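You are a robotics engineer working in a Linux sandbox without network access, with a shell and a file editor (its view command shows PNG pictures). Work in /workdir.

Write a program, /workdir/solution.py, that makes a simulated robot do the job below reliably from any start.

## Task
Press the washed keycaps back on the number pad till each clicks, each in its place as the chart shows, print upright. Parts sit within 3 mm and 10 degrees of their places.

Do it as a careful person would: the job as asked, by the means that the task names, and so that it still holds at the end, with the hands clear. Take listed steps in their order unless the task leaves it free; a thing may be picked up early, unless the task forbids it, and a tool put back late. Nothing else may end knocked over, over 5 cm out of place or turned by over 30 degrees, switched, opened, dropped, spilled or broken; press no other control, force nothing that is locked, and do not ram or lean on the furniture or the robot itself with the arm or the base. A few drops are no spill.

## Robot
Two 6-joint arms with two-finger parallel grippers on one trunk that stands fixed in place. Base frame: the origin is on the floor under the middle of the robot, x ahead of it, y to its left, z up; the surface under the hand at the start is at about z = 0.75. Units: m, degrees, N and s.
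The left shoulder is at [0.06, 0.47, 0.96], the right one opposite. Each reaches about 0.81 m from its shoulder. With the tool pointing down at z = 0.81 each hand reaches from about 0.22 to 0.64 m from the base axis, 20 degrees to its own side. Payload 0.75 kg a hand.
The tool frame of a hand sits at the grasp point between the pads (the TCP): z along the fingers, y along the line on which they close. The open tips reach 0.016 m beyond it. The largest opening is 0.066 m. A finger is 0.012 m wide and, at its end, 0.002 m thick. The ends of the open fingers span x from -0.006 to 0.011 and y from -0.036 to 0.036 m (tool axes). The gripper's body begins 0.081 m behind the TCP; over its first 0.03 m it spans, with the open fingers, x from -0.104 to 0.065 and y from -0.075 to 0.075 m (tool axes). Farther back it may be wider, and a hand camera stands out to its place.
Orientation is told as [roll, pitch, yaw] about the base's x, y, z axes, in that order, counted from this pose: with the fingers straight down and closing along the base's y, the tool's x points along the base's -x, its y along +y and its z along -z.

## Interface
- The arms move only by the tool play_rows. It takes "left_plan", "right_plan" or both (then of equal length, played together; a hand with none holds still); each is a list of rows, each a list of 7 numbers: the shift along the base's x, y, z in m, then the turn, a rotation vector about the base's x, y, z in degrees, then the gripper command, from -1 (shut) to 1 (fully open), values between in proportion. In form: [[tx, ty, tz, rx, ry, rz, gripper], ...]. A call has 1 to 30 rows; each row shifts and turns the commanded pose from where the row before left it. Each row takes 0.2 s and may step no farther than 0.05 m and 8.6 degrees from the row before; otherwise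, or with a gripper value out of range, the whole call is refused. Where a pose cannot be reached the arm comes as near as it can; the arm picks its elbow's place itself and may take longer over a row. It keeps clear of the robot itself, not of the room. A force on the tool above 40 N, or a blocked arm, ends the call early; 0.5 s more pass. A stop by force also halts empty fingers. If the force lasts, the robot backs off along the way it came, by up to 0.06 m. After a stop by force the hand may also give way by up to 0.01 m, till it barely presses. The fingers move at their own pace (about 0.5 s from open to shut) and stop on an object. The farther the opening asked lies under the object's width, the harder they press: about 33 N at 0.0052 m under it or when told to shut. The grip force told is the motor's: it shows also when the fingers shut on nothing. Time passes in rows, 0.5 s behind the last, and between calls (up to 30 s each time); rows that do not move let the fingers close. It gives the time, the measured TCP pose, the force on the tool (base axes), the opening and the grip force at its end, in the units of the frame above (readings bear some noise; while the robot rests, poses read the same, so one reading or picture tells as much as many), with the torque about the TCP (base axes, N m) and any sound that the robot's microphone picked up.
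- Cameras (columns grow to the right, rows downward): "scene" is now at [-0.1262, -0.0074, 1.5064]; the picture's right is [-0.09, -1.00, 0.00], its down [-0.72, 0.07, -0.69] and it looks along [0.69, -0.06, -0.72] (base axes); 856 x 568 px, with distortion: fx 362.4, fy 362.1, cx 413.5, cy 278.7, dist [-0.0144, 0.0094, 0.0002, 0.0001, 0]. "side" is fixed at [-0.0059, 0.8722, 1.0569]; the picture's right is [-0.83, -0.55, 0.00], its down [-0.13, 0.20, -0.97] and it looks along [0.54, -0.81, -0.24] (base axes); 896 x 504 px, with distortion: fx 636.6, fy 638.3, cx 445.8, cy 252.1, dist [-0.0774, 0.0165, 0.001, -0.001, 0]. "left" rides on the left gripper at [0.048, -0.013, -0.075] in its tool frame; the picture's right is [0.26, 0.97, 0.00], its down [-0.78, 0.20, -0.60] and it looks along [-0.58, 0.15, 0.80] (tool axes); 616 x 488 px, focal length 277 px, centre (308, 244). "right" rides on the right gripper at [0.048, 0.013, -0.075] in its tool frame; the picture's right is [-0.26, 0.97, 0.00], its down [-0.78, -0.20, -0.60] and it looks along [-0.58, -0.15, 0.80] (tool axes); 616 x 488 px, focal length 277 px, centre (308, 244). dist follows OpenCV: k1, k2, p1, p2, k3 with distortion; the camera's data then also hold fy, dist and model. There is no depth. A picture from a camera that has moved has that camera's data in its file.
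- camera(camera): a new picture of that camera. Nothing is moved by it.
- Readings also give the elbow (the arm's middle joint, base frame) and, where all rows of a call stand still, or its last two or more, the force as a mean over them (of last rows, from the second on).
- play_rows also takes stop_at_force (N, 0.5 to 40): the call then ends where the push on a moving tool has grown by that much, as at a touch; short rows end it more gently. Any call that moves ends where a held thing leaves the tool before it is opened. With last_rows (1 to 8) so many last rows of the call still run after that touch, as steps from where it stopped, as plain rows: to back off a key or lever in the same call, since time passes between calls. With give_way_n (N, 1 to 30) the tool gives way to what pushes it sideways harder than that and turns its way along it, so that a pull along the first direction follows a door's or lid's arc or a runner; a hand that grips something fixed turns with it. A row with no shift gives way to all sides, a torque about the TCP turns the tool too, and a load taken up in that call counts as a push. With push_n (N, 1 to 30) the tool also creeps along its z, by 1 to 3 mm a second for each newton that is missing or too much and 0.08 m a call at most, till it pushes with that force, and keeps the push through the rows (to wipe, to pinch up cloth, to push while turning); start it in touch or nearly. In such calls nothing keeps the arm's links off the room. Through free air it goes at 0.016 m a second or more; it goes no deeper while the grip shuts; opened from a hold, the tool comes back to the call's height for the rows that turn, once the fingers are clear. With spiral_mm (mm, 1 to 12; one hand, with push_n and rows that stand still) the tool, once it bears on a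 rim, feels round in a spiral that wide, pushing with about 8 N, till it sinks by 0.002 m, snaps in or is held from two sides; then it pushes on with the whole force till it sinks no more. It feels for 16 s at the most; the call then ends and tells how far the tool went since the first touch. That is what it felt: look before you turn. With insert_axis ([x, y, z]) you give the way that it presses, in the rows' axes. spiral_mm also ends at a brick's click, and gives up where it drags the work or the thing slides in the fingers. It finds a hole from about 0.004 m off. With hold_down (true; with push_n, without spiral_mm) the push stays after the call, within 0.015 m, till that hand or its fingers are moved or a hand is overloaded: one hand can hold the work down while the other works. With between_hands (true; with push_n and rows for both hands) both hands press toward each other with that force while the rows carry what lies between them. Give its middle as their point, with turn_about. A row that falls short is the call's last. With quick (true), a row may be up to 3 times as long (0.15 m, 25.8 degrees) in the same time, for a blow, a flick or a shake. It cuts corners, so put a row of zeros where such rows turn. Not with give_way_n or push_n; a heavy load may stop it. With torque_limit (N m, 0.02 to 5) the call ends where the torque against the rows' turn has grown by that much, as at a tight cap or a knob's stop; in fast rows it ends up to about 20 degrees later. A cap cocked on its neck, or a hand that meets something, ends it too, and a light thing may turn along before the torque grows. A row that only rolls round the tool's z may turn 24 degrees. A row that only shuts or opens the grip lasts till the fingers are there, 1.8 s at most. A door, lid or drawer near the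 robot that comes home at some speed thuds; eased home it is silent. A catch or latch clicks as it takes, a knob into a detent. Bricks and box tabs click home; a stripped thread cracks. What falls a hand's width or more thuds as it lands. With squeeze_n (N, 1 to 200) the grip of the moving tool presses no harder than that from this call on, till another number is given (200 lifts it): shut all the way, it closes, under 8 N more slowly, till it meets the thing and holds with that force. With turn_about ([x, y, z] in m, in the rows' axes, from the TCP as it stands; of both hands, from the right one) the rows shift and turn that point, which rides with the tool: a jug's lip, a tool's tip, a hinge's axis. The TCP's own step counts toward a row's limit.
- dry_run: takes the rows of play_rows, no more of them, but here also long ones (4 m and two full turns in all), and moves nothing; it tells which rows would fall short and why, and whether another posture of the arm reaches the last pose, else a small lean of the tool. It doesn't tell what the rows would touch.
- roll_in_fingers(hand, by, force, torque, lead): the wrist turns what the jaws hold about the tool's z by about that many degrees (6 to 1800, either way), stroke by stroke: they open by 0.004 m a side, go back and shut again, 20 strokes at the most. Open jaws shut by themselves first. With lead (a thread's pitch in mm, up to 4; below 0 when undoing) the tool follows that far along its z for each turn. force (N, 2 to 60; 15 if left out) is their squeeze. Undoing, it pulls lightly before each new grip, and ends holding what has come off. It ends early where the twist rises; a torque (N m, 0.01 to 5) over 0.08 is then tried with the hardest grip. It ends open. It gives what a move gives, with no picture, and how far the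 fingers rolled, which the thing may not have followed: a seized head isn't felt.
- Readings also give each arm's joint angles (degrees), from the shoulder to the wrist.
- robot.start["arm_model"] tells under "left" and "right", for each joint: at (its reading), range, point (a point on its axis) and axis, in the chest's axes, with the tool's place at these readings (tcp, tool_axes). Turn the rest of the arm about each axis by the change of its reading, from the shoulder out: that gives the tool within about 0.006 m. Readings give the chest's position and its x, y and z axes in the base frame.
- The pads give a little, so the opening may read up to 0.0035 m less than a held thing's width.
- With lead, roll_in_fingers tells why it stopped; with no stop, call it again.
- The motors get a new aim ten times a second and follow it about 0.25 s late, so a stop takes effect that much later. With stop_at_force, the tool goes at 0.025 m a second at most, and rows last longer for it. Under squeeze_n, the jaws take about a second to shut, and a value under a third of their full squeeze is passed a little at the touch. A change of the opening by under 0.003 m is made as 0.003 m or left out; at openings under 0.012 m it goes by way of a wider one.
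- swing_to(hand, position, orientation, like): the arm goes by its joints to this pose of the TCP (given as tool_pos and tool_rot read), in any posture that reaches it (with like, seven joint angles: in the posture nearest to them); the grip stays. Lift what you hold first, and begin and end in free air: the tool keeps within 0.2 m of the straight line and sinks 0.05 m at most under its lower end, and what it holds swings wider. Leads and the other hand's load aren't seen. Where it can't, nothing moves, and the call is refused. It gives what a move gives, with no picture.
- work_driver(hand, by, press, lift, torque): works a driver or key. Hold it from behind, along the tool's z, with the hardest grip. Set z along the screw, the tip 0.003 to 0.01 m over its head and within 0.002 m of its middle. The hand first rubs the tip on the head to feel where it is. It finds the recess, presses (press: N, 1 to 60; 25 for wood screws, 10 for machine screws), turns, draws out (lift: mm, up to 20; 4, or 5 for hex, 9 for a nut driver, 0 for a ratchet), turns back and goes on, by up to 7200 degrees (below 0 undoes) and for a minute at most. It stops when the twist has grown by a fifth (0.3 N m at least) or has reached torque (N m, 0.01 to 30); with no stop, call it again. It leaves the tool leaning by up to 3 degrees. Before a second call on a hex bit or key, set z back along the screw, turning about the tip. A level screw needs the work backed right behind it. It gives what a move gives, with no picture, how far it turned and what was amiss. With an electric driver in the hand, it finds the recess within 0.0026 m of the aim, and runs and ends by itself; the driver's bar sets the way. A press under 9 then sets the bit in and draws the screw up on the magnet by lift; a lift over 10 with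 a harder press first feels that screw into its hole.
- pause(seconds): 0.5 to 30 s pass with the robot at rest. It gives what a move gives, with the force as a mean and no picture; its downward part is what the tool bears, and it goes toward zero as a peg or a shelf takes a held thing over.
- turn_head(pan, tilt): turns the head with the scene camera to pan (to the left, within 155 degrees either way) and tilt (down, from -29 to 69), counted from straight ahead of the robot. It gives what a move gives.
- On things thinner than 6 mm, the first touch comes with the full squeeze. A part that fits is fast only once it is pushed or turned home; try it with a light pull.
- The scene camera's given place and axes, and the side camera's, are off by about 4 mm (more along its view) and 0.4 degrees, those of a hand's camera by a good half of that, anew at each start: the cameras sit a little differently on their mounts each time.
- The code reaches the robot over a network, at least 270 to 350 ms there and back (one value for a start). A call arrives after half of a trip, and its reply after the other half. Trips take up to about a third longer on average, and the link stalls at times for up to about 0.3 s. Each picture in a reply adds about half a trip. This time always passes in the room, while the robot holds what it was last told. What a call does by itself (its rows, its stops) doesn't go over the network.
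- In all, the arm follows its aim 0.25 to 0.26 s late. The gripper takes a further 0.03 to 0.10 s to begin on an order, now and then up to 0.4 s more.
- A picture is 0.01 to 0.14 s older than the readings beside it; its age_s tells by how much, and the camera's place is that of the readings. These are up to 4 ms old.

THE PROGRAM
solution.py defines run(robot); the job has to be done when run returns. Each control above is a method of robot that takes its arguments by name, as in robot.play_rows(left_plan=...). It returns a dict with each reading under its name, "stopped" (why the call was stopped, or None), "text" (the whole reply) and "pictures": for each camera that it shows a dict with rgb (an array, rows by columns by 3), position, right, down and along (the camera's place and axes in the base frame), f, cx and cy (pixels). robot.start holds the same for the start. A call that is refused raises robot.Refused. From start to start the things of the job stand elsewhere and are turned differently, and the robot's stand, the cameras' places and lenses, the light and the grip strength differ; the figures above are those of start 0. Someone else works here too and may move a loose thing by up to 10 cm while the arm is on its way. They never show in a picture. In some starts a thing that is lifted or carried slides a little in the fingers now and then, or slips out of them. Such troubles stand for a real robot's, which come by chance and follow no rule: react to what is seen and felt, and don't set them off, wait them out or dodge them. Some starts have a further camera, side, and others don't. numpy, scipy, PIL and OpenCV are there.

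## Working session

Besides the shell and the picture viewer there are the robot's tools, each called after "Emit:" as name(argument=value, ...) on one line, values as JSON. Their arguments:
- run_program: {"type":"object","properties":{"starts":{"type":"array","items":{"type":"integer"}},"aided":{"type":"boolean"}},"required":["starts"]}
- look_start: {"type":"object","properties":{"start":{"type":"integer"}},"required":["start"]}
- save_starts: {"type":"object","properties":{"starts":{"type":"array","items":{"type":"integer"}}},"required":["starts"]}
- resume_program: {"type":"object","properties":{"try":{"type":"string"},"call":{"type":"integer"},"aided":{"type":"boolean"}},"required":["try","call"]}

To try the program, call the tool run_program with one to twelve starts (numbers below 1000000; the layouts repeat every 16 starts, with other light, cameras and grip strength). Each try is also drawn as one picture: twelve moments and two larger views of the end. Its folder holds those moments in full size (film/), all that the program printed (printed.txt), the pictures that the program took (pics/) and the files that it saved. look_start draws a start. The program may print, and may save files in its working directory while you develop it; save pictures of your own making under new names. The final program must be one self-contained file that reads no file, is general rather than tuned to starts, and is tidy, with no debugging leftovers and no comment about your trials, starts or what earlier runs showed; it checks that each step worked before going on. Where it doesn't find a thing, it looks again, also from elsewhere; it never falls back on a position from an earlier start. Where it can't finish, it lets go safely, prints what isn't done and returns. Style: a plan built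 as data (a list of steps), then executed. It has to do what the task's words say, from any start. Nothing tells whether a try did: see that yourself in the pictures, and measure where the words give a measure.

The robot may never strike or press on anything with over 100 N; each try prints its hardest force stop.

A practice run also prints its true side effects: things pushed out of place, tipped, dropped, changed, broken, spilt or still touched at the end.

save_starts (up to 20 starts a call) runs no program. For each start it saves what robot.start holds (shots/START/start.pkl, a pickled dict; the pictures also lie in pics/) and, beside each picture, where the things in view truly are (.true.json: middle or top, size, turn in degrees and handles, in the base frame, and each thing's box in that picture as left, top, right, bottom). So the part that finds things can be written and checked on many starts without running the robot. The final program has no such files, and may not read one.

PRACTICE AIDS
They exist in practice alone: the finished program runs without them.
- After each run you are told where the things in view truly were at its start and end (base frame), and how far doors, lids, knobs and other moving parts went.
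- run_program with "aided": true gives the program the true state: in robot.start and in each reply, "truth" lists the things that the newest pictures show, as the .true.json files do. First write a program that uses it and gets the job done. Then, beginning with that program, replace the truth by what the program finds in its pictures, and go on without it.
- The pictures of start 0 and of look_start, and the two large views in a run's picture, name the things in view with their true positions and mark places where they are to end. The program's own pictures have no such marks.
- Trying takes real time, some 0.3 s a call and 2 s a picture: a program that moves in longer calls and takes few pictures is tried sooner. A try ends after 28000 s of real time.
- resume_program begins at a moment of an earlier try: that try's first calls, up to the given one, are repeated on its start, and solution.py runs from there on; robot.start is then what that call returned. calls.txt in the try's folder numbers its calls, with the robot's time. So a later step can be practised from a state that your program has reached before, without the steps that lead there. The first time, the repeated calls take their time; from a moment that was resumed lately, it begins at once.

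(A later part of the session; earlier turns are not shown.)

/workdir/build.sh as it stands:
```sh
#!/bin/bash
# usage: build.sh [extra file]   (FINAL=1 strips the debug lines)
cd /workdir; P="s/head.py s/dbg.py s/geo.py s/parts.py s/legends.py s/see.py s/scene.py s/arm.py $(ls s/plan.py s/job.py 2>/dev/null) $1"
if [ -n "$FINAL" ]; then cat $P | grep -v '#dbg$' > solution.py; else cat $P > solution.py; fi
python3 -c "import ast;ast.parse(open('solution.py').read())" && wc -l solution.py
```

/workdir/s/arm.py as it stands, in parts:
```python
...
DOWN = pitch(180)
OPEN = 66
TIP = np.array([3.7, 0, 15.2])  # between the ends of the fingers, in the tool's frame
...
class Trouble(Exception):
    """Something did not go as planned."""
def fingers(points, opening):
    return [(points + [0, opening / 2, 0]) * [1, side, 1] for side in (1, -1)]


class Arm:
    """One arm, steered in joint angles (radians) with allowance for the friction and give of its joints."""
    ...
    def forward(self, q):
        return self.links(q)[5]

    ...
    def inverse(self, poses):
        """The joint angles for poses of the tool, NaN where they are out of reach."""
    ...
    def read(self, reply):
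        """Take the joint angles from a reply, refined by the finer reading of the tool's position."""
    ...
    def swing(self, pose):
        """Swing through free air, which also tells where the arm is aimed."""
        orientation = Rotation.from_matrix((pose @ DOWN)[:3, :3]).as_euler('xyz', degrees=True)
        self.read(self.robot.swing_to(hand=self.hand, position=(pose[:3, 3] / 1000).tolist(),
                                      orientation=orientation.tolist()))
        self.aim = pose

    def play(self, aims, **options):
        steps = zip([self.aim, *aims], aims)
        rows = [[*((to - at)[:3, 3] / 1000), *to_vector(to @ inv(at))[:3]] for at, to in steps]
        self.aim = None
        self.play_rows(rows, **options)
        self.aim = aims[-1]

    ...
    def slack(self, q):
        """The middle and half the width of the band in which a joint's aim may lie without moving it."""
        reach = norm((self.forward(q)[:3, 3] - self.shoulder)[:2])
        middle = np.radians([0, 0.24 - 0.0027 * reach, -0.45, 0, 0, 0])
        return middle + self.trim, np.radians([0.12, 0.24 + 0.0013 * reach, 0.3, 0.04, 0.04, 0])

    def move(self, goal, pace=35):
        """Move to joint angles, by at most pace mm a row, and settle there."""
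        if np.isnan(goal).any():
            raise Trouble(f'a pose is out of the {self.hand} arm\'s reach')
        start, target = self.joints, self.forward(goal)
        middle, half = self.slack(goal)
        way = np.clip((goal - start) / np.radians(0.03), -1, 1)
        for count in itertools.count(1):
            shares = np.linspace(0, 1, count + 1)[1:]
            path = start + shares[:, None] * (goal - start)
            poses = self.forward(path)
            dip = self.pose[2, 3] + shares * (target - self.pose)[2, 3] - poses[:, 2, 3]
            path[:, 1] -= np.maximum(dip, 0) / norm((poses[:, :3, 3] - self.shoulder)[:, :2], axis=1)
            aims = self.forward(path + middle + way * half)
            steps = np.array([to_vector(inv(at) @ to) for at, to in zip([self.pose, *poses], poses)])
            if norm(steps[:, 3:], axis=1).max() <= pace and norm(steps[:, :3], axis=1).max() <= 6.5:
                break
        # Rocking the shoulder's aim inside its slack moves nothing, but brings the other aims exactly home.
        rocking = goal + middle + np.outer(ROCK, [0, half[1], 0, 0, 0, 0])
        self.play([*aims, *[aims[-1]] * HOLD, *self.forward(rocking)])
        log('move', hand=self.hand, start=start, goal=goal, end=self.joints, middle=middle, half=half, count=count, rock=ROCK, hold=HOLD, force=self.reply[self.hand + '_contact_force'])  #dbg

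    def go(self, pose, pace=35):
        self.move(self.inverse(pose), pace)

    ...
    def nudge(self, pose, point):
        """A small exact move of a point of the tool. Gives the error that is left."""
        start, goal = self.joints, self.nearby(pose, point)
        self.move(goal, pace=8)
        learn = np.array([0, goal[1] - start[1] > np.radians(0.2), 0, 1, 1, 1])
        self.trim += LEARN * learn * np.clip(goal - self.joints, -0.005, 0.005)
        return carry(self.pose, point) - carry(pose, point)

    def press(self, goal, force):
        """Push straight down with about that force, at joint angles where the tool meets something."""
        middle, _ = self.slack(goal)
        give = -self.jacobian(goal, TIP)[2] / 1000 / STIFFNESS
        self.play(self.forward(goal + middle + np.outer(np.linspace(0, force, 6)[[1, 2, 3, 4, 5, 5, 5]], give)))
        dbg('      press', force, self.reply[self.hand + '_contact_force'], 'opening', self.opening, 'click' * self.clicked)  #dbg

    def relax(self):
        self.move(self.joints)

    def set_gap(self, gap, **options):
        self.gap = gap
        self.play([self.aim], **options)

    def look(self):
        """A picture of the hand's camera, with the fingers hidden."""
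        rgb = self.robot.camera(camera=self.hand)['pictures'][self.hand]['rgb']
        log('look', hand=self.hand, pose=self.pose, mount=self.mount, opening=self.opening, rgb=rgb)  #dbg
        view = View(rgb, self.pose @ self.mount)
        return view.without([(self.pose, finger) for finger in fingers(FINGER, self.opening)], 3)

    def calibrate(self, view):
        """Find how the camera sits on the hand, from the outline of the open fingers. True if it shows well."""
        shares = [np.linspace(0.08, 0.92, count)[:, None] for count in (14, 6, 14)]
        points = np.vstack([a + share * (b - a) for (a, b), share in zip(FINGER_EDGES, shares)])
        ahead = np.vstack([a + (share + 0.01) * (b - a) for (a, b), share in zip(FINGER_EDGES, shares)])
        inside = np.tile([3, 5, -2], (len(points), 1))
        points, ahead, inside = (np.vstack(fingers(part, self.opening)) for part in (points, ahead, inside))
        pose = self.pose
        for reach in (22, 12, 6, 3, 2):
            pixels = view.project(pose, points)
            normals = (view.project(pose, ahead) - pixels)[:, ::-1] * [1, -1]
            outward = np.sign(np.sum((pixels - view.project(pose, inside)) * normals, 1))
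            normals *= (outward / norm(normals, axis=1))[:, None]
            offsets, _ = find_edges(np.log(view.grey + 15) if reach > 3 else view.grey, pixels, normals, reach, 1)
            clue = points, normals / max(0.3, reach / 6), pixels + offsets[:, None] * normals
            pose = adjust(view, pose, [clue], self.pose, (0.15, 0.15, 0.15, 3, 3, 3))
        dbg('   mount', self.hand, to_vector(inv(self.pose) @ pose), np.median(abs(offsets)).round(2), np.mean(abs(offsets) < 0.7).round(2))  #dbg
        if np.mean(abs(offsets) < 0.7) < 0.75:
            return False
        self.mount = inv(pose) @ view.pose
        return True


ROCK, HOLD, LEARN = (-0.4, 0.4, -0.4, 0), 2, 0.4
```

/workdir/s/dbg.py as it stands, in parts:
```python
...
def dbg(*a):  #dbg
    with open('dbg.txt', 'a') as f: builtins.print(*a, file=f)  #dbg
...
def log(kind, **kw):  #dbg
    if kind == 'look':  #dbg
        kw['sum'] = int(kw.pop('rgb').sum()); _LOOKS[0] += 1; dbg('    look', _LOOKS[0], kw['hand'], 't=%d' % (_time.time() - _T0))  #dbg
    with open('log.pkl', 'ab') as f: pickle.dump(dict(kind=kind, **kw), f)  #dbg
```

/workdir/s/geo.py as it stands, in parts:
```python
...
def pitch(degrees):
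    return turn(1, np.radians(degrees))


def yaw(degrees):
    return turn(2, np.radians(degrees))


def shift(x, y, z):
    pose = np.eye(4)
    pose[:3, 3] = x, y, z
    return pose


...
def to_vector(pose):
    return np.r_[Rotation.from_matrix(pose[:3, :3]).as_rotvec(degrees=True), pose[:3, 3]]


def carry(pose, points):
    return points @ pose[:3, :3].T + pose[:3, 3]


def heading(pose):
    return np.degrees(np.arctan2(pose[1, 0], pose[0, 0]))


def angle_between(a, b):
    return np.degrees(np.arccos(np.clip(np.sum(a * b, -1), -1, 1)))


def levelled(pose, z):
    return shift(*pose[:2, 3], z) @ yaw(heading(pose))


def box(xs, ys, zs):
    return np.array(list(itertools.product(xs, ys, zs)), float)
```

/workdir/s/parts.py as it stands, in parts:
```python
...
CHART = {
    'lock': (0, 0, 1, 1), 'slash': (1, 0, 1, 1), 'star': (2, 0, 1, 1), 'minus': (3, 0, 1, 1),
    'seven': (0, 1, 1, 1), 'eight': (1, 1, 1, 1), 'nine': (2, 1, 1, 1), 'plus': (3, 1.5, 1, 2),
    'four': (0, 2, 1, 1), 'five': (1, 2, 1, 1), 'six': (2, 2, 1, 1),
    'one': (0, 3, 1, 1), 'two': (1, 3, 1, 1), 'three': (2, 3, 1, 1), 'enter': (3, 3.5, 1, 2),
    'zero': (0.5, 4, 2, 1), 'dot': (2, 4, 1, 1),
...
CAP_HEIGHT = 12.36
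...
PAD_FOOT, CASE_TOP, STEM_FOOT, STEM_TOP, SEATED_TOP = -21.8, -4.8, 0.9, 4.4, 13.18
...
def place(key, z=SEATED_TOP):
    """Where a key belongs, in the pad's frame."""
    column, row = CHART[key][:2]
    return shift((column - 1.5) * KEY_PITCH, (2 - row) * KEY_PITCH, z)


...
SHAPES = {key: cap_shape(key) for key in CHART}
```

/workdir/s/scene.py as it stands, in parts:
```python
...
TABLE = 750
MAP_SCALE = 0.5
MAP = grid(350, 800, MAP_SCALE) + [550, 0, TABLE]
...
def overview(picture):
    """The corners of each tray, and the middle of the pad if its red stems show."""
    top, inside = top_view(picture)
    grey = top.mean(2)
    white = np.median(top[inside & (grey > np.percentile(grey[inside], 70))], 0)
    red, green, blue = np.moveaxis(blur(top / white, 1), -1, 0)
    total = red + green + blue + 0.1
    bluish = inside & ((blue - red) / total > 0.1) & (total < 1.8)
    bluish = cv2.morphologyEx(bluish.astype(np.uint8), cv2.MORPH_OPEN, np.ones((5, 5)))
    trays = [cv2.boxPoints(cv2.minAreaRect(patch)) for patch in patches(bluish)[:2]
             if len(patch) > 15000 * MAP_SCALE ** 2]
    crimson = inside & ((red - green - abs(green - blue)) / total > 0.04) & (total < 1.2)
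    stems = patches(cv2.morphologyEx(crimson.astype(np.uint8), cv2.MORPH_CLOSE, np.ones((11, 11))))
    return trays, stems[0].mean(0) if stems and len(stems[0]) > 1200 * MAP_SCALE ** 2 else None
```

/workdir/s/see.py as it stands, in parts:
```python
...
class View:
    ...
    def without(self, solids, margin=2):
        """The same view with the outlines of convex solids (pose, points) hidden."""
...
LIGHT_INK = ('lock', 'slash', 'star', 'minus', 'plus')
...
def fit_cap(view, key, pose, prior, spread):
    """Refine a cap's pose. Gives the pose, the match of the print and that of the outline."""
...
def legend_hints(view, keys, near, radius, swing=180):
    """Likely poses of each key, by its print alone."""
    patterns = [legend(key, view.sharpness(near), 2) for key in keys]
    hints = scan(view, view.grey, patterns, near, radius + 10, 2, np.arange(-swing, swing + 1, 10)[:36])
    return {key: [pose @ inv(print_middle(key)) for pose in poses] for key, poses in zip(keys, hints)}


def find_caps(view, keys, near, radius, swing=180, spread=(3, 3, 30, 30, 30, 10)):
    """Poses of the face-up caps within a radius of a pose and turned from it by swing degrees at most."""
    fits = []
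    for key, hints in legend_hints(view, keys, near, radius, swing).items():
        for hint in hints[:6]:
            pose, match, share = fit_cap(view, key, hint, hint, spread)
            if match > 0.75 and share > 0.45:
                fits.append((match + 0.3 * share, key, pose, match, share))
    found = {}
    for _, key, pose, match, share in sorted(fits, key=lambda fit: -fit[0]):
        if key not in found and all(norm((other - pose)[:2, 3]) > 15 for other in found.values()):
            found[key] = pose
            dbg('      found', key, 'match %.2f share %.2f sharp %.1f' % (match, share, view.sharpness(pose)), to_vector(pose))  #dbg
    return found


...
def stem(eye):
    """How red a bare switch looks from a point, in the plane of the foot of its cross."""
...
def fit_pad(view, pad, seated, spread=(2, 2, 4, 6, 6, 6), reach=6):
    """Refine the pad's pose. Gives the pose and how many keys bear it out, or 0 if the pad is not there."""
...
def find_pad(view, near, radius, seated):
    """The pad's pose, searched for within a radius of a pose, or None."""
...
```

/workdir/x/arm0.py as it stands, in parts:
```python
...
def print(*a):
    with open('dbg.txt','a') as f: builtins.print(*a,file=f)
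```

View /workdir/v/a.png

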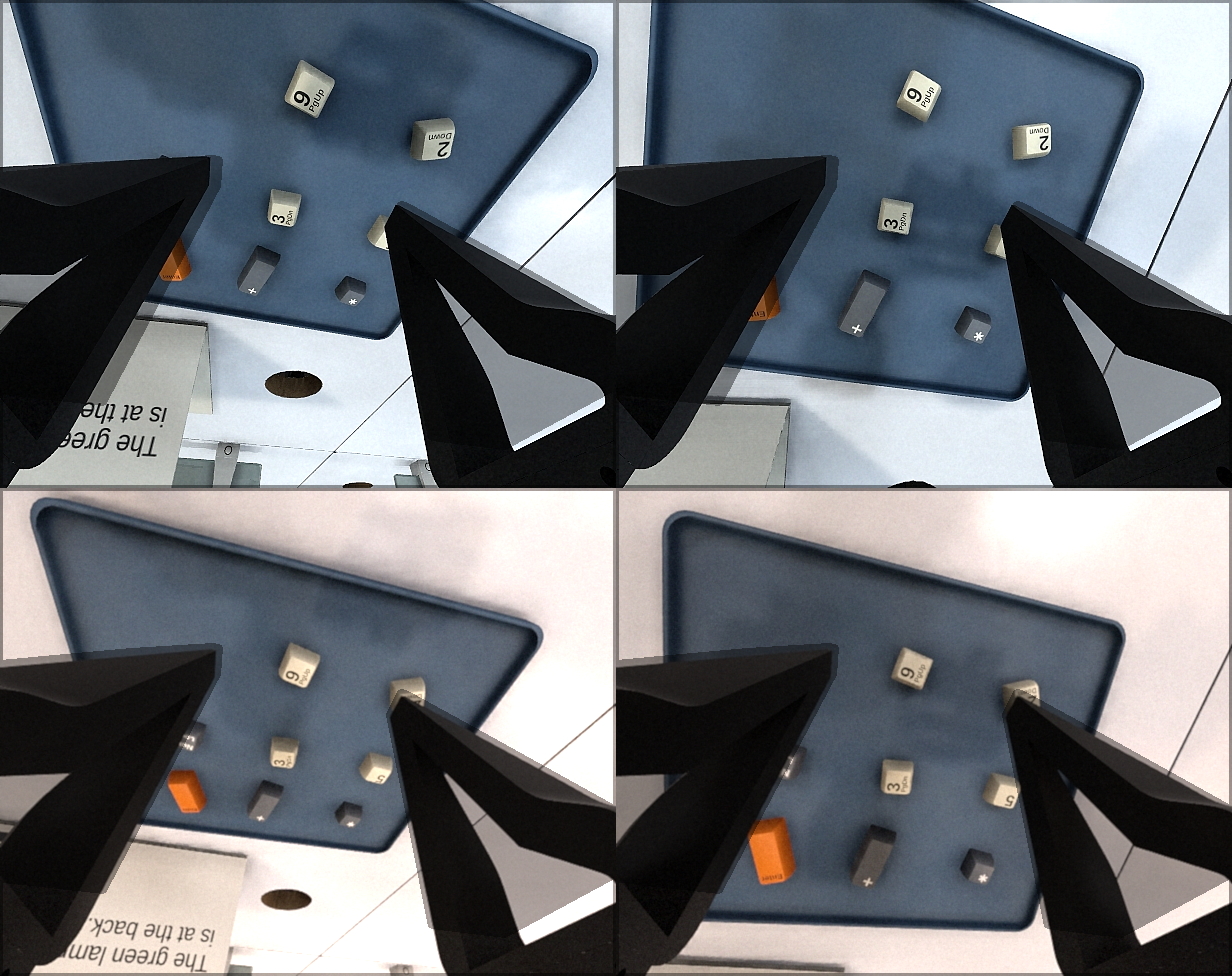

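```bash
cd /workdir; python3 - <<'E'
s=open('s/scene.py').read()
s=s.replace('''"""The corners of each tray, and the middle of the pad if its red stems show."""''','''"""The corners of each tray, the middle of the pad if its red stems show, and for each point of
    the map how far the bare table reaches around it."""''')
s=s.replace('''    return trays, stems[0].mean(0) if stems and len(stems[0]) > 1200 * MAP_SCALE ** 2 else None''','''    pad = stems[0].mean(0) if stems and len(stems[0]) > 1200 * MAP_SCALE ** 2 else None
    room = cv2.distanceTransform((inside & (total > 1.8)).astype(np.uint8), cv2.DIST_L2, 5) / MAP_SCALE
    return trays, pad, room''')
open('s/scene.py','w').write(s)
s=open('s/arm.py').read()
s=s.replace('''        # Rocking the shoulder's aim inside its slack moves nothing, but brings the other aims exactly home.
        rocking = goal + middle + np.outer(ROCK, [0, half[1], 0, 0, 0, 0])
        self.play([*aims, *[aims[-1]] * HOLD, *self.forward(rocking)])''','''        self.play([*aims, aims[-1], aims[-1], self.forward(goal + middle)])''').replace("rock=ROCK, hold=HOLD, ","").replace("LEARN * learn","0.35 * learn").replace("\n\nROCK, HOLD, LEARN = (-0.4, 0.4, -0.4, 0), 2, 0.4\n","").replace("< 0.7) < 0.75","< 0.7) < 0.85")
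s=s.replace("middle = np.radians([0, 0.24 - 0.0027 * reach, -0.45, 0, 0, 0])","middle = np.radians([0, 0.2 - 0.0027 * reach, -0.35, 0, -0.08, 0])").replace("0.3, 0.04, 0.04, 0])","0.33, 0.04, 0.06, 0])")
open('s/arm.py','w').write(s)
s=open('s/see.py').read()
s=s.replace("if match > 0.75 and share > 0.45:","if match > 0.78 and share > 0.5 and angle_between(pose[:3, 2], near[:3, 2]) < 10:").replace("for hint in hints[:6]:","for hint in hints[:6 if key in LIGHT_INK else 2]:")
open('s/see.py','w').write(s)
E
cat > s/plan.py <<'E'


# ---------------------------------------------------------------- choosing grips

GRIP_DEPTH = 4.5  # under a cap's top: shallow enough for the fingertips to fit between seated caps
CRUISE = TABLE + 75  # height of the fingertips on the way
SOCKET = np.array([0, 0, -CAP_HEIGHT])
# Outermost points of the hand's body and its camera, in the tool's frame.
HAND_BODY = np.vstack([box((-104,), (-25, 25), (-85, -111)), box((65,), (-30, 30), (-70, -111)),
                       box((-35, 35), (-75, 75), (-81, -111))])
QUARTERS, LEANS = np.array(list(itertools.product(range(0, 360, 90), range(-35, 36, 5)))).T


def grip_pose(quarter, lean):
    """The tool in the frame of the cap that it holds. A leaning fingertip holds with its lower corner."""
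    contact = TIP - [4 * np.clip(lean / 15, -1, 1), 0, 0]
    return yaw(quarter) @ shift(0, 0, -GRIP_DEPTH) @ pitch(lean) @ DOWN @ shift(*-contact)


GRIPS = np.array([grip_pose(quarter, lean) for quarter, lean in zip(QUARTERS, LEANS)])
GRIP_COSTS = (LEANS / 12) ** 2 - LEANS / 40


def raised(tools, z=CRUISE):
    """The same poses of the tool with the fingertips at a height."""
    tools = tools.copy()
    tools[..., 2, 3] = z - tools[..., 2, :3] @ TIP
    return tools


def strain(arm, tools, wall):
    """How awkward poses of the tool are for an arm; infinite near its limits or near an obstacle.
    The wall is the line x = wall[0] * y + wall[1] beyond which things may stand."""
    _, lift, elbow, forearm, wrist, spin = np.moveaxis(np.degrees(arm.inverse(tools)), -1, 0)
    x, y, z = np.moveaxis(tools[..., :3, :3] @ HAND_BODY.T + tools[..., :3, 3:], -2, 0)
    beyond = np.max(x - np.polyval(wall, y), -1)
    clear = (beyond < 45) & np.all(z > np.where(x < 205, TABLE + 105, TABLE + 25), -1)
    within = (lift < 66) & (elbow > 32) & (abs(forearm) < 120) & (wrist > 22) & (wrist < 120) & (abs(spin) < 163)
    cost = (np.maximum(lift - 56, 0) / 4) ** 2 + (np.maximum(beyond, 0) / 20) ** 2 + (spin / 160) ** 4
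    return np.where(clear & within, cost + (np.maximum(40 - wrist, 0) / 10) ** 2, np.inf)


def handling_costs(arm, caps, wall):
    """The cost of each grip for coming down on a cap, or on each of an array of caps."""
    tools = caps[..., None, :, :] @ GRIPS
    return np.maximum(strain(arm, tools, wall), strain(arm, raised(tools), wall))


def crowding_costs(key, seated):
    """The cost of each grip at a key: few keys on the camera's side, or caps next to the fingers."""
    costs = []
    for quarter in QUARTERS:
        frame = inv(place(key) @ yaw(quarter))
        others = {other: (frame @ place(other))[:2, 3] for other in CHART if other != key}
        in_sight = sum(x < -5 for x, _ in others.values())
        close = [y for other, (x, y) in others.items() if other in seated and abs(x) < 12 and abs(y) < 30]
        costs.append(6 / (1 + in_sight) + 0.4 * len(close))
    return np.array(costs)
E
cat > s/job.py <<'E'


# ---------------------------------------------------------------- the job

SQUEEZE_FIRST, SQUEEZE = 7, 25
PRESSES = (18, 25)
DETOUR_COST = 5


class Job:
    """What is known of the pad and the caps, and the steps that the plan is made of."""

    def __init__(self, robot):
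        self.robot = robot
        self.arms = [Arm(robot, 'left'), Arm(robot, 'right')]
        self.working = None  # the arm that is out of its resting place
        self.held = None  # key and pose in the tool's frame of the cap in the working hand
        self.caps = {}  # poses of the loose caps
        self.seated = set()
        self.pads = {}  # the pad's pose as each arm has it; their readings differ by millimetres and degrees
        self.trays, self.pad_hint, self.wall, self.room = [], None, None, None

    # ------------------------------------------------------------ moving about

    @staticmethod
    def resting_place(arm):
        return shift(330, 560 * arm.side, TABLE + 210) @ DOWN

    def use(self, arm):
        """Make room for an arm: only one is out of its resting place at a time."""
        if self.working not in (None, arm):
            self.working.go(self.resting_place(self.working))
        self.working = arm

    def look_at(self, point, height=85, angles=(0, 45, -45, 90, -90), arms=None):
        """Bring the handier camera over a point of the table. Gives the arm and its picture, or None."""
        options = []
        for arm, angle, lean in itertools.product(arms or self.arms, angles, (0, 20, -20)):
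            outward = np.degrees(np.arctan2(*(point - arm.shoulder[:2])[::-1]))
            tool = shift(*point, TABLE + 15) @ yaw(outward + angle) @ pitch(lean) @ shift(10, 0, height - 15) @ DOWN @ shift(*-TIP)
            cost = strain(arm, tool, self.wall) + (lean - 5) ** 2 / 300 + abs(angle - angles[0]) / 45
            options.append((cost + 0.5 * (arm is not self.working), arm, tool))
        cost, arm, tool = min(options, key=lambda option: option[0])
        if not np.isfinite(cost):
            return None
        self.use(arm)
        arm.gap = OPEN
        arm.go(tool)
        return arm, arm.look()

    # ------------------------------------------------------------ finding things

    def wake(self):
        """Swing both arms aside and measure how their cameras sit."""
        for arm in self.arms:
            arm.swing(self.resting_place(arm))
        for arm in self.arms:
            self.use(arm)
            for y, angle in (330, 90), (250, 90), (250, 130), (150, 60):
                arm.go(shift(290, y * arm.side, TABLE + 100) @ yaw(-angle * arm.side) @ DOWN)
                if arm.calibrate(arm.look()):
                    break
            arm.go(self.resting_place(arm))
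            self.working = None

    def survey_table(self):
        """Find the trays and the free part of the table with the head camera."""
        for pan, tilt in (0, 52), (15, 48), (-15, 48):
            self.robot.turn_head(pan=pan, tilt=tilt)
            self.trays, self.pad_hint, self.room = overview(self.robot.camera(camera='scene')['pictures']['scene'])
            if len(self.trays) == 2:
                break
        if not self.trays:
            raise Trouble('no tray is to be seen')
        far = np.vstack([tray[np.argsort(tray[:, 0])[2:]] for tray in self.trays])
        self.wall = np.polyfit(far[:, 1], far[:, 0], 1)
        dbg('trays', [t.mean(0) for t in self.trays], 'pad', self.pad_hint, 'wall', self.wall)  #dbg

    def table_points(self, first):
        """Points that cover the table in front of the robot, from the nearest to a given one."""
        points = [np.array([x, y]) for y in range(-480, 481, 120) for x in np.linspace(290, np.polyval(self.wall, y) - 40, 3)]
        return [first] + sorted(points, key=lambda point: norm(point - first))

    def note_pad(self, arm, pad):
        if not self.pads or norm((pad - self.pads[arm])[:2, 3]) > 15:
            self.pads = dict.fromkeys(self.arms, pad)
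        self.pads[arm] = pad

    def locate_pad(self):
        middle = np.mean([tray.mean(0) for tray in self.trays], 0)
        first = self.pads[self.working or self.arms[0]][:2, 3] if self.pads else middle if self.pad_hint is None else self.pad_hint
        for point in self.table_points(first):
            if sight := self.look_at(point, 110):
                arm, view = sight
                pad = find_pad(view, shift(*point, TABLE - PAD_FOOT), 110, self.seated)
                if pad is not None:
                    dbg('PAD', to_vector(pad))  #dbg
                    self.pads = dict.fromkeys(self.arms, pad)
                    return
        raise Trouble('the pad is not to be found')

    def spot_caps(self, point, keys, radius=90):
        if sight := self.look_at(point):
            found = find_caps(sight[1], keys, shift(*point, TABLE + CAP_HEIGHT + 3), radius)
            self.caps.update({key: pose for key, pose in found.items()
                              if all(norm((pose - other)[:2, 3]) > 20 for other in self.caps.values())})

    def missing(self):
        return [key for key in CHART if key not in self.caps and key not in self.seated]

    def locate_caps(self):
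        """Read the caps on the trays."""
        for tray in self.trays:
            for corner in tray:
                if self.missing():
                    self.spot_caps(tray.mean(0) + 0.33 * (corner - tray.mean(0)), self.missing())
        dbg('CAPS', list(self.caps), 'missing', self.missing())  #dbg

    def search(self, key, near):
        for point in self.table_points(near):
            self.spot_caps(point, [key], 120)
            if key in self.caps:
                return
        raise Trouble(f'the {key} cap is not to be found')

    def sight_cap(self, arm, key, radius, swing):
        """Measure a loose cap that should lie under the hand."""
        view, near = arm.look(), self.caps.pop(key)
        self.last_seen = near[:2, 3]
        found = find_caps(view, [key], near, radius, swing) or find_caps(view, [key], near, 110)
        if key not in found:
            raise Trouble(f'the {key} cap is not where it was')
        self.caps[key] = found[key]
        if norm((found[key] - near)[:2, 3]) > radius + 10 or abs(heading(inv(near) @ found[key])) > swing + 10:
            raise Trouble(f'the {key} cap has been moved')
        return found[key]

    def sight_held(self, arm, view):
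        """Measure how the cap sits in the fingers. Gives the view with the cap hidden."""
        key, held = self.held
        before = arm.pose @ held
        pose, match, share = fit_cap(view, key, before, before, (3, 3, 3, 1.5, 1.5, 1.5))
        if match < 0.85:
            hints = legend_hints(view, [key], before, 4, 30)[key]
            fits = [fit_cap(view, key, hint, before, (15, 15, 15, 5, 5, 5)) for hint in hints[:3]]
            pose, match, share = max(fits + [(pose, match, share)], key=lambda fit: fit[1] + 0.3 * fit[2])
        dbg('      held', key, 'match %.2f share %.2f' % (match, share), to_vector(inv(before) @ pose), 'opening', arm.opening)  #dbg
        log('held', key=key, before=before, pose=pose)  #dbg
        if match < 0.7:
            raise Trouble(f'the {key} cap does not sit in the fingers as it should')
        self.held = key, inv(arm.pose) @ pose
        return view.without([(pose, SHAPES[key])])

    def sight_pad(self, arm, view, close):
        """Measure the pad under the hand; if it is not where it was, look for it in the same picture."""
        before = self.pads[arm]
        pad, count = fit_pad(view, before, self.seated, (0.7, 0.7, 1, 1.5, 1.5, 1), 3) if close else fit_pad(view, before, self.seated)
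        if count < (2 if close else 5):
            pad = find_pad(view, before, 120, self.seated)
        if pad is None:
            self.pad_lost = True
            raise Trouble('the pad is not where it was')
        log('pad', before=before, pose=pad, seated=set(self.seated))  #dbg
        self.note_pad(arm, pad)
        return pad

    # ------------------------------------------------------------ planning a cap's way

    def free_spots(self):
        """Poses for a cap on the bare table, well away from everything else."""
        points = MAP[::20, ::15][(self.room[::20, ::15] > 45) & (MAP[::20, ::15, 0] < np.polyval(self.wall, MAP[::20, ::15, 1]) - 100)]
        pad = next(iter(self.pads.values()))
        points = [point for point in points if abs(point[1]) < 330 and norm(point[:2] - pad[:2, 3]) > 130
                  and all(norm(point[:2] - cap[:2, 3]) > 60 for cap in self.caps.values())]
        return np.array([shift(*point[:2], TABLE + CAP_HEIGHT) @ yaw(angle) for point in points for angle in range(0, 360, 30)])

    def route(self, key):
        """The arm and grip for a cap, and the spot where it has to be put down for another grip, if any."""
        crowding = crowding_costs(key, self.seated)
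        take = {arm: GRIP_COSTS + handling_costs(arm, self.caps[key], self.wall) for arm in self.arms}
        seat = {arm: crowding + handling_costs(arm, self.pads[arm] @ place(key), self.wall) for arm in self.arms}
        routes = [(cost, arm, grip, None) for arm in self.arms for grip, cost in enumerate(take[arm] + seat[arm])]
        spots = self.free_spots()
        if len(spots):
            at_spots = {arm: handling_costs(arm, spots, self.wall) for arm in self.arms}
            onward = np.min([(GRIP_COSTS + at_spots[arm] + seat[arm]).min(1) for arm in self.arms], 0)
            for arm in self.arms:
                costs = DETOUR_COST + take[arm] + at_spots[arm] + onward[:, None] + spots[:, :1, 3] / 200
                spot, grip = np.unravel_index(costs.argmin(), costs.shape)
                routes.append((costs[spot, grip], arm, grip, spots[spot]))
        cost, arm, grip, spot = min(routes, key=lambda route: route[0])
        dbg('ROUTE', key, 'cost %.1f' % cost, arm.hand, QUARTERS[grip], LEANS[grip], None if spot is None else to_vector(spot), 't=%d' % (_time.time() - _T0))  #dbg
        if not np.isfinite(cost):
            raise Trouble(f'the {key} cap or its place is out of reach')
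        return arm, GRIPS[grip], spot

    # ------------------------------------------------------------ handling a cap

    def pick(self, arm, key, grip):
        self.use(arm)
        arm.gap = 2 * np.max(SHAPES[key] @ grip[:3, 1]) + 10
        arm.go(raised(self.caps[key] @ grip))
        cap = self.sight_cap(arm, key, 25, 20)
        arm.go(cap @ shift(0, 0, 13) @ grip, pace=20)
        cap = self.sight_cap(arm, key, 4, 0)
        tool = cap @ grip
        error = arm.nudge(cap @ shift(0, 0, 0.3) @ grip, TIP) + [0, 0, 0.3]
        for _ in range(3):
            dbg('      grasp error', error, error @ tool[:3, :3])  #dbg
            if abs(error @ tool[:3, 1]) < 0.7 and norm(error[:2]) < 1.3 and -0.9 < error[2] < 0.7:
                break
            error = arm.nudge(tool, TIP)
        arm.set_gap(0, squeeze_n=SQUEEZE_FIRST)
        dbg('      closed', arm.opening)  #dbg
        arm.set_gap(0, squeeze_n=SQUEEZE)
        self.held = key, inv(arm.pose) @ self.caps.pop(key)
        dbg('      squeezed', arm.opening, 'tip in cap', carry(inv(self.held[1]), TIP))  #dbg
        if arm.opening < 8:
            raise Trouble(f'the fingers missed the {key} cap')
        arm.go(raised(arm.pose), pace=20)
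        self.sight_held(arm, arm.look())
        dbg('      tip in cap', carry(inv(self.held[1]), TIP), 'grip', to_vector(inv(grip) @ inv(self.held[1])))  #dbg

    def holding(self, arm, cap):
        """The tool's pose that brings the held cap to a pose, leaning a little if the arm falls short."""
        outward = yaw(np.degrees(np.arctan2(*(cap[:2, 3] - arm.shoulder[:2])[::-1])))
        pivot = shift(*carry(cap, SOCKET)) @ outward
        for lean in range(7):
            tool = pivot @ pitch(-lean) @ inv(pivot) @ cap @ inv(self.held[1])
            if arm.inverse(tool)[1] < np.radians(66.5):
                return tool
        raise Trouble(f'the {self.held[0]} cap cannot be brought there in this grip')

    def steer(self, arm, cap):
        """Bring the held cap's socket to where a close pose has it. Gives the error that is left."""
        return arm.nudge(cap @ inv(self.held[1]), carry(self.held[1], SOCKET))

    def let_go(self, arm, gap):
        arm.set_gap(arm.opening + gap)
        self.held = None
        arm.nudge(shift(0, 0, 10) @ arm.pose, TIP)
        arm.go(raised(arm.pose), pace=20)

    def put_down(self, arm, spot):
        key = self.held[0]
        arm.go(raised(self.holding(arm, spot)))
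        self.sight_held(arm, arm.look())
        arm.go(self.holding(arm, shift(0, 0, 12) @ spot), pace=20)
        for lower in range(0, 25, 5):
            error = self.steer(arm, shift(0, 0, -lower) @ spot)
            dbg('      down', lower, error, arm.reply[arm.hand + '_contact_force'])  #dbg
            if error[2] > 2.5:
                break
        arm.relax()
        cap = arm.pose @ self.held[1]
        self.caps[key] = levelled(cap, cap[2, 3])
        self.let_go(arm, 10)

    def line_up(self, arm, key):
        """Bring the held cap to just over its stem."""
        over = place(key, STEM_TOP + CAP_HEIGHT)
        arm.go(raised(self.holding(arm, self.pads[arm] @ over)))
        for _ in range(3):
            pad = self.sight_pad(arm, self.sight_held(arm, arm.look()), False)
            tool = raised(self.holding(arm, pad @ over))
            if norm((tool - arm.pose)[:2, 3]) < 15:
                break
            arm.go(tool)
        arm.go(self.holding(arm, pad @ over @ shift(0, 0, 7)), pace=15)
        for _ in range(6):
            pad = self.sight_pad(arm, self.sight_held(arm, arm.look()), True)
            off = inv(pad @ over) @ arm.pose @ self.held[1]
            x, y, z = carry(off, SOCKET) - SOCKET
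            dbg('    over', np.array([x, y, z]), to_vector(off)[:3])  #dbg
            if np.hypot(x, y) < 0.6 and z < 3 and abs(heading(off)) < 2:
                return pad
            for _ in range(3):
                error = self.steer(arm, pad @ over @ shift(0, 0, 1.5))
                dbg('      steer', error)  #dbg
                if norm(error[:2]) < 0.5 and error[2] < 1.2:
                    break
        raise Trouble(f'the {key} cap does not line up with its stem')

    def seat(self, arm, key):
        pad = self.line_up(arm, key)
        error = self.steer(arm, pad @ place(key))
        dbg('    contact', error, arm.reply[arm.hand + '_contact_force'], arm.opening)  #dbg
        goal = arm.joints
        for force in PRESSES:
            if not arm.clicked:
                arm.press(goal, force)
                dbg('      at', carry(inv(pad @ place(key)) @ arm.pose @ self.held[1], SOCKET) - SOCKET)  #dbg
        clicked = arm.clicked
        arm.relax()
        if not clicked:
            arm.nudge(shift(0, 0, 10) @ arm.pose, TIP)
            raise Trouble(f'the {key} cap did not click')
        self.seated.add(key)
        self.let_go(arm, 3.5)
        self.sight_pad(arm, arm.look(), False)

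    def mount(self, key):
        """Bring a cap from wherever it lies onto its stem."""
        while key not in self.seated:
            if key not in self.caps:
                self.search(key, self.last_seen)
            arm, grip, spot = self.route(key)
            self.pick(arm, key, grip)
            if spot is None:
                self.seat(arm, key)
            else:
                self.put_down(arm, spot)

    def rest(self):
        self.use(None)


ORDER = ['five', 'two', 'eight', 'four', 'six', 'one', 'three', 'seven', 'nine', 'slash', 'star', 'lock', 'minus', 'dot', 'zero', 'plus', 'enter']
PLAN = [('wake',), ('survey_table',), ('locate_caps',), ('locate_pad',), *[('mount', key) for key in ORDER], ('rest',)]


def run(robot):
    job = Job(robot)
    for name, *arguments in PLAN:
        try:
            getattr(job, name)(*arguments)
        except Trouble as trouble:
            dbg('TROUBLE', trouble)  #dbg
            print('Not done:', trouble, sorted(job.seated))
            return
    print('done')
E
./build.sh
```

```text
1141 solution.py
```

Emit:
run_program(starts=[0])

```text
start 0: the program ran to its end; ended at 264 s after 133 calls; force stops 0; side effects: pad eight is still touched; picture: runs/020_start0/film.png
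truly, at the start (base frame, m): number pad middle [0.454, 0.139, 0.758], turned -14.0 degrees; lock keycap middle [0.465, 0.353, 0.76], turned -102.0 degrees; slash keycap middle [0.386, -0.116, 0.76], turned -88.0 degrees; star keycap middle [0.523, 0.482, 0.76], turned -101.0 degrees; minus keycap middle [0.445, -0.112, 0.76], turned -17.0 degrees; seven keycap middle [0.386, -0.179, 0.76], turned -97.0 degrees; eight keycap middle [0.506, -0.235, 0.76], turned -77.0 degrees; nine keycap middle [0.404, 0.414, 0.76], turned 168.0 degrees; plus keycap middle [0.522, 0.411, 0.76], turned -104.0 degrees; four keycap middle [0.443, -0.175, 0.76], turned -86.0 degrees; five keycap middle [0.468, 0.484, 0.76], turned -96.0 degrees; six keycap middle [0.448, -0.238, 0.76], turned 4.0 degrees; one keycap middle [0.5, -0.172, 0.76], turned -65.0 degrees; two keycap middle [0.408, 0.481, 0.76], turned -68.0 degrees; three keycap middle [0.467, 0.417, 0.76], turned -177.0 degrees; enter keycap middle [0.523, 0.351, 0.76], turned -75.0 degrees
truly, at the end (base frame, m): number pad middle [0.454, 0.141, 0.758], turned -14.0 degrees; lock keycap middle [0.465, 0.353, 0.76], turned -102.0 degrees; slash keycap middle [0.386, -0.116, 0.76], turned -88.0 degrees; star keycap middle [0.523, 0.482, 0.76], turned -101.0 degrees; minus keycap middle [0.445, -0.112, 0.76], turned -17.0 degrees; seven keycap middle [0.386, -0.179, 0.76], turned -97.0 degrees; eight keycap middle [0.45, 0.16, 0.782], turned -17.0 degrees; nine keycap middle [0.404, 0.414, 0.76], turned 168.0 degrees; plus keycap middle [0.522, 0.411, 0.76], turned -104.0 degrees; four keycap middle [0.443, -0.175, 0.76], turned -86.0 degrees; five keycap middle [0.444, 0.139, 0.778], turned -14.0 degrees; six keycap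 middle [0.448, -0.238, 0.76], turned 4.0 degrees; one keycap middle [0.5, -0.172, 0.76], turned -65.0 degrees; two keycap middle [0.439, 0.121, 0.778], turned -14.0 degrees; three keycap middle [0.467, 0.417, 0.76], turned -177.0 degrees; enter keycap middle [0.523, 0.351, 0.76], turned -75.0 degrees
Not done: the eight cap does not line up with its stem ['five', 'two']
```

```bash
cd /workdir; cut -c1-170 runs/020_start0/dbg.txt | head -150
```

```text
    look 1 left t=13
   mount left [-0.05  0.12  0.28  0.08 -2.42 -0.61] 0.11 0.91
    look 2 right t=24
   mount right [-0.02  0.14 -0.12 -4.4  -1.74  1.29] 0.06 0.99
trays [array([471., 420.], dtype=float32), array([ 449.16, -178.93], dtype=float32)] pad [469.95 142.11] wall [  0.03 567.63]
    look 3 left t=38
      found nine match 0.95 share 1.00 sharp 2.1 [  0.93   2.03 167.68 402.   415.64 766.99]
      found plus match 0.95 share 0.96 sharp 1.4 [   0.23   -0.28 -105.13  522.    410.23  763.64]
      found three match 0.93 share 1.00 sharp 1.6 [  -2.26   -1.52 -177.6   466.61  417.62  764.45]
      found lock match 0.93 share 0.79 sharp 1.7 [  -1.13    1.44 -102.29  464.01  352.86  765.32]
    look 4 left t=45
      found enter match 0.80 share 1.00 sharp 1.7 [ -2.16   0.15 -75.64 521.42 351.76 766.61]
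    look 5 left t=55
      found five match 0.95 share 1.00 sharp 1.7 [ -2.11  -1.57 -95.91 465.52 483.87 766.58]
      found star match 0.96 share 0.82 sharp 1.7 [  -2.02   -2.26 -101.83  522.05  480.72  764.49]
    look 6 left t=65
      found two match 0.93 share 0.92 sharp 2.1 [ -0.62   0.36 -68.89 406.36 480.55 766.98]
      found six match 0.80 share 1.00 sharp 1.6 [ -0.19  -1.35 -97.33 465.77 483.03 767.55]
    look 7 right t=75
      found minus match 0.97 share 1.00 sharp 1.6 [  -0.5     2.03  -17.87  443.82 -118.82  764.78]
      found four match 0.96 share 1.00 sharp 1.8 [  -1.25    0.78  -86.83  440.22 -182.15  766.57]
      found seven match 0.96 share 1.00 sharp 2.2 [  -2.17    1.2   -97.61  383.21 -185.04  769.08]
      found slash match 0.98 share 0.85 sharp 1.9 [  -5.97    1.77  -88.56  384.38 -120.74  762.61]
      found dot match 0.91 share 1.00 sharp 1.3 [  -1.23    0.74  -95.76  496.63 -120.45  763.55]
      found one match 0.91 share 0.90 sharp 1.5 [  -0.83    0.59  -65.42  497.35 -180.9   764.65]
    look 8 right t=80
      found zero match 0.98 share 1.00 sharp 2.2 [  -2.13   -0.08 -110.63  380.78 -251.68  770.14]
      found six match 0.95 share 1.00 sharp 1.7 [   0.4     1.1     3.4   445.43 -243.7   766.12]
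    look 9 right t=85
      found eight match 0.97 share 1.00 sharp 1.9 [  -1.62    0.93  -77.78  502.18 -240.82  766.94]
CAPS ['nine', 'plus', 'three', 'lock', 'enter', 'five', 'star', 'two', 'minus', 'four', 'seven', 'slash', 'dot', 'one', 'zero', 'six', 'eight'] missing []
    look 10 left t=98
      pad 16 of 16 score 0.98 miss 0.03 edge 1.00/86 [-0.44  1.12  1.12 -0.82 -0.29  0.79]
      pad 9 of 12 score 0.81 miss 0.08 edge 0.47/85 [ 1.    1.12 -1.01 -0.93  0.27  0.84]
      pad 10 of 11 score 0.80 miss 0.09 edge 0.74/85 [-1.31 -0.4  -0.92 -1.29  0.09  1.56]
      pad 11 of 12 score 0.98 miss 0.02 edge 0.35/81 [ 0.44 -1.12  1.12  0.24 -0.05  1.  ]
PAD [ -0.28   1.18 -14.88 450.77 138.64 772.59]
ROUTE five cost 1.1 left 90 0 None t=98
    look 11 left t=104
      found five match 0.96 share 1.00 sharp 1.9 [ -1.73  -1.54 -96.61 466.18 483.21 766.66]
    look 12 left t=107
      found five match 0.97 share 0.96 sharp 2.6 [ -1.74  -1.4  -96.33 466.51 484.43 767.2 ]
      grasp error [-0.4  -0.22 -0.57] [ 0.37 -0.24  0.58]
      closed 16.299999999999997
      squeezed 15.6 tip in cap [ 0.11 -0.44 -4.92]
    look 13 left t=118
      held five match 0.93 share 0.91 [-0.12 -0.46  0.12 -0.06 -0.05  0.54] opening 15.6
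      tip in cap [ 0.12 -0.37 -5.45] grip [-0.44  0.14  0.44  0.34 -0.26  0.96]
    look 14 left t=127
      held five match 0.82 share 0.96 [ 0.93 -0.24 -0.37  0.05 -0.28  0.48] opening 15.6
      pad 11 of 11 score 0.99 miss 0.03 edge 1.00/82 [ 0.31  0.34  0.03  0.91 -1.33 -0.71]
    look 15 left t=132
      held five match 0.87 share 0.86 [-0.76  0.12  0.01 -0.05  0.26 -0.47] opening 15.6
      pad 9 of 9 score 0.99 miss 0.05 edge 1.00/87 [ 0.07 -0.28  0.25  1.42  0.56  0.17]
    over [-2.43 -0.56  6.16] [-0.77  0.32 -0.39]
      steer [ 0.63 -1.04 -0.86]
      steer [ 1.03 -0.89  0.  ]
      steer [ 0.87 -0.16  0.05]
    look 16 left t=144
      held five match 0.84 share 0.86 [ 0.22 -0.04  0.12  0.   -0.05  0.08] opening 15.6
      pad 8 of 8 score 0.99 miss 0.03 edge 1.00/90 [ 0.06  0.04  0.08  0.15  0.33 -0.07]
    over [ 0.74 -0.25  1.71] [-0.5  -0.46 -0.06]
      steer [ 0.27 -0.14  0.17]
    look 17 left t=151
      held five match 0.85 share 0.89 [-0.08  0.02 -0.03  0.    0.01 -0.02] opening 15.6
      pad 9 of 9 score 0.98 miss 0.05 edge 1.00/90 [-0.01  0.04  0.02  0.16  0.05 -0.  ]
    over [ 0.14 -0.12  1.65] [-0.52 -0.37 -0.12]
    contact [0.16 0.1  2.52] [-1.1, 0.7, 0.3] 15.6
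      press 18 [1.4, -1.1, 15.0] opening 15.6 
      at [-0.28  0.43  0.74]
      NOTE ['heard: snap']
      press 25 [5.5, -5.4, 19.7] opening 15.6 click
      at [-0.2   0.53 -0.17]
    look 18 left t=175
      pad 12 of 12 score 0.98 miss 0.06 edge 1.00/82 [-0.06 -0.21 -0.16 -0.82 -0.84  0.1 ]
ROUTE two cost 1.5 left 0 5 None t=175
    look 19 left t=185
      found two match 0.93 share 1.00 sharp 1.9 [ -0.51   0.92 -68.54 406.5  480.16 766.85]
    look 20 left t=189
      found two match 0.94 share 1.00 sharp 2.6 [ -0.49   1.05 -68.42 407.32 481.57 767.38]
      grasp error [-2.    0.89 -1.61] [ 1.4  -1.51  1.78]
      grasp error [-1.02  0.72 -1.31] [ 0.91 -0.66  1.42]
      grasp error [-0.49  0.16 -1.13] [ 0.22 -0.37  1.16]
      closed 16.0
      squeezed 15.6 tip in cap [-1.39  0.25 -4.82]
    look 21 left t=209
      held two match 0.91 share 0.93 [-0.36  0.22 -0.24 -0.21  0.21  0.37] opening 15.6
      tip in cap [-1.16  0.07 -5.19] grip [-0.13  0.08 -0.08 -0.26  0.04  0.8 ]
    look 22 left t=217
      held two match 0.93 share 0.81 [-0.27  0.08 -0.06 -0.02  0.   -0.01] opening 15.6
      pad 8 of 8 score 0.97 miss 0.08 edge 1.00/85 [-0.06  0.02 -0.17 -0.54  0.55  0.27]
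    look 23 left t=222
      held two match 0.93 share 1.00 [ 0.05 -0.09 -0.01 -0.04 -0.01  0.12] opening 15.6
      pad 7 of 7 score 0.97 miss 0.05 edge 1.00/98 [-0.25  0.06  0.05  0.66  0.65  0.11]
    over [-1.84  0.38  6.17] [ 0.38  0.27 -0.15]
      steer [-1.23  0.34 -1.76]
      steer [-0.06 -0.31 -1.41]
    look 24 left t=231
      held two match 0.93 share 0.98 [ 0.13 -0.01  0.08 -0.   -0.    0.01] opening 15.6
      pad 8 of 8 score 0.97 miss 0.06 edge 1.00/103 [-0.11 -0.29 -0.03  0.45 -0.16  0.05]
    over [-0.37 -0.13  0.06] [0.43 0.1  0.12]
    contact [0.03 0.12 1.11] [1.0, -2.5, 2.0] 15.6
      NOTE ['heard: snap']
      press 18 [3.3, -5.2, 15.5] opening 15.6 click
      at [ 0.22  0.58 -0.29]
    look 25 left t=256
      pad 10 of 10 score 0.97 miss 0.07 edge 1.00/88 [ 0.25  0.02 -0.17 -0.02  0.51 -0.27]
ROUTE eight cost 8.6 right 180 5 [  -0.     -0.   -150.    290.    -40.    762.36] t=256
    look 26 right t=266
      found eight match 0.96 share 1.00 sharp 1.8 [  -2.13    1.02  -77.81  504.16 -239.16  766.56]
    look 27 right t=269
      found eight match 0.97 share 1.00 sharp 2.6 [  -1.34    0.66  -78.22  506.17 -239.92  767.85]
      grasp error [-1.41 -0.85 -1.29] [0.42 1.53 1.37]
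      grasp error [ 0.42  0.47 -0.57] [-0.43 -0.52  0.52]
      closed 16.0
      squeezed 15.6 tip in cap [ 1.46  0.79 -4.69]
    look 28 right t=283
      held eight match 0.92 share 1.00 [-0.28 -0.01 -0.18  0.71  0.74  0.73] opening 15.6
      tip in cap [ 0.75  0.09 -5.42] grip [ 0.1   0.9  -0.16 -0.9  -0.05  1.04]
    look 29 right t=292
      held eight match 0.92 share 1.00 [ 0.02 -0.02 -0.08 -0.17  0.06 -0.34] opening 15.6
      down 0 [0.82 1.98 2.87] [0.2, 0.3, 0.2]
ROUTE eight cost 0.8 left 90 0 None t=308
    look 30 left t=327
      found eight match 0.93 share 0.69 sharp 1.9 [  -2.12    0.55 -150.42  289.21  -24.54  761.54]
    look 31 left t=331
      found eight match 0.93 share 0.93 sharp 2.6 [  -2.23    0.02 -150.1   290.31  -25.31  761.56]
      grasp error [-0.29  0.44 -0.47] [ 0.52 -0.02  0.48]
      closed 16.299999999999997
      squeezed 15.6 tip in cap [-0.06 -0.89 -5.29]
    look 32 left t=343
      held eight match 0.91 share 0.93 [ 0.02  1.03  0.24 -0.06 -0.13  0.61] opening 15.6
      tip in cap [ 0.11 -0.76 -5.9 ] grip [ 0.42 -0.13  0.47  0.79 -0.03  1.39]
    look 33 left t=353
      held eight match 0.73 share 1.00 [-0.15  1.23  1.29  0.12 -0.11  0.14] opening 15.6
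      pad 12 of 12 score 0.98 miss 0.08 edge 1.00/71 [ 0.41  0.76  0.11 -1.58  0.26 -0.21]
    look 34 left t=358
      held eight match 0.79 share 0.88 [ 0.02 -0.48 -0.42 -0.02 -0.07  0.14] opening 15.6
      pad 9 of 9 score 0.98 miss 0.08 edge 1.00/81 [ 0.06 -0.04  0.1   0.73  0.29 -0.14]
    over [-0.51  0.53  6.63] [-0.21 -0.49 -0.4 ]
      steer [-0.18  0.44 -1.01]
    look 35 left t=362
      held eight match 0.78 share 0.87 [-1.62  0.51  0.58  0.13 -0.49  0.93] opening 15.6
      pad 7 of 7 score 0.98 miss 0.08 edge 1.00/84 [-0.01 -0.03  0.08  0.38  0.12 -0.11]
    over [-0.59 -0.57  1.53] [-1.91  0.13  0.39]
      steer [ 0.39 -0.33 -0.1 ]
      steer [ 0.52 -0.36 -0.18]
      steer [-0.54  0.39 -0.71]
    look 36 left t=374
      held eight match 0.78 share 0.61 [-1.22  0.04  0.3   0.1  -0.56  0.98] opening 15.6
```

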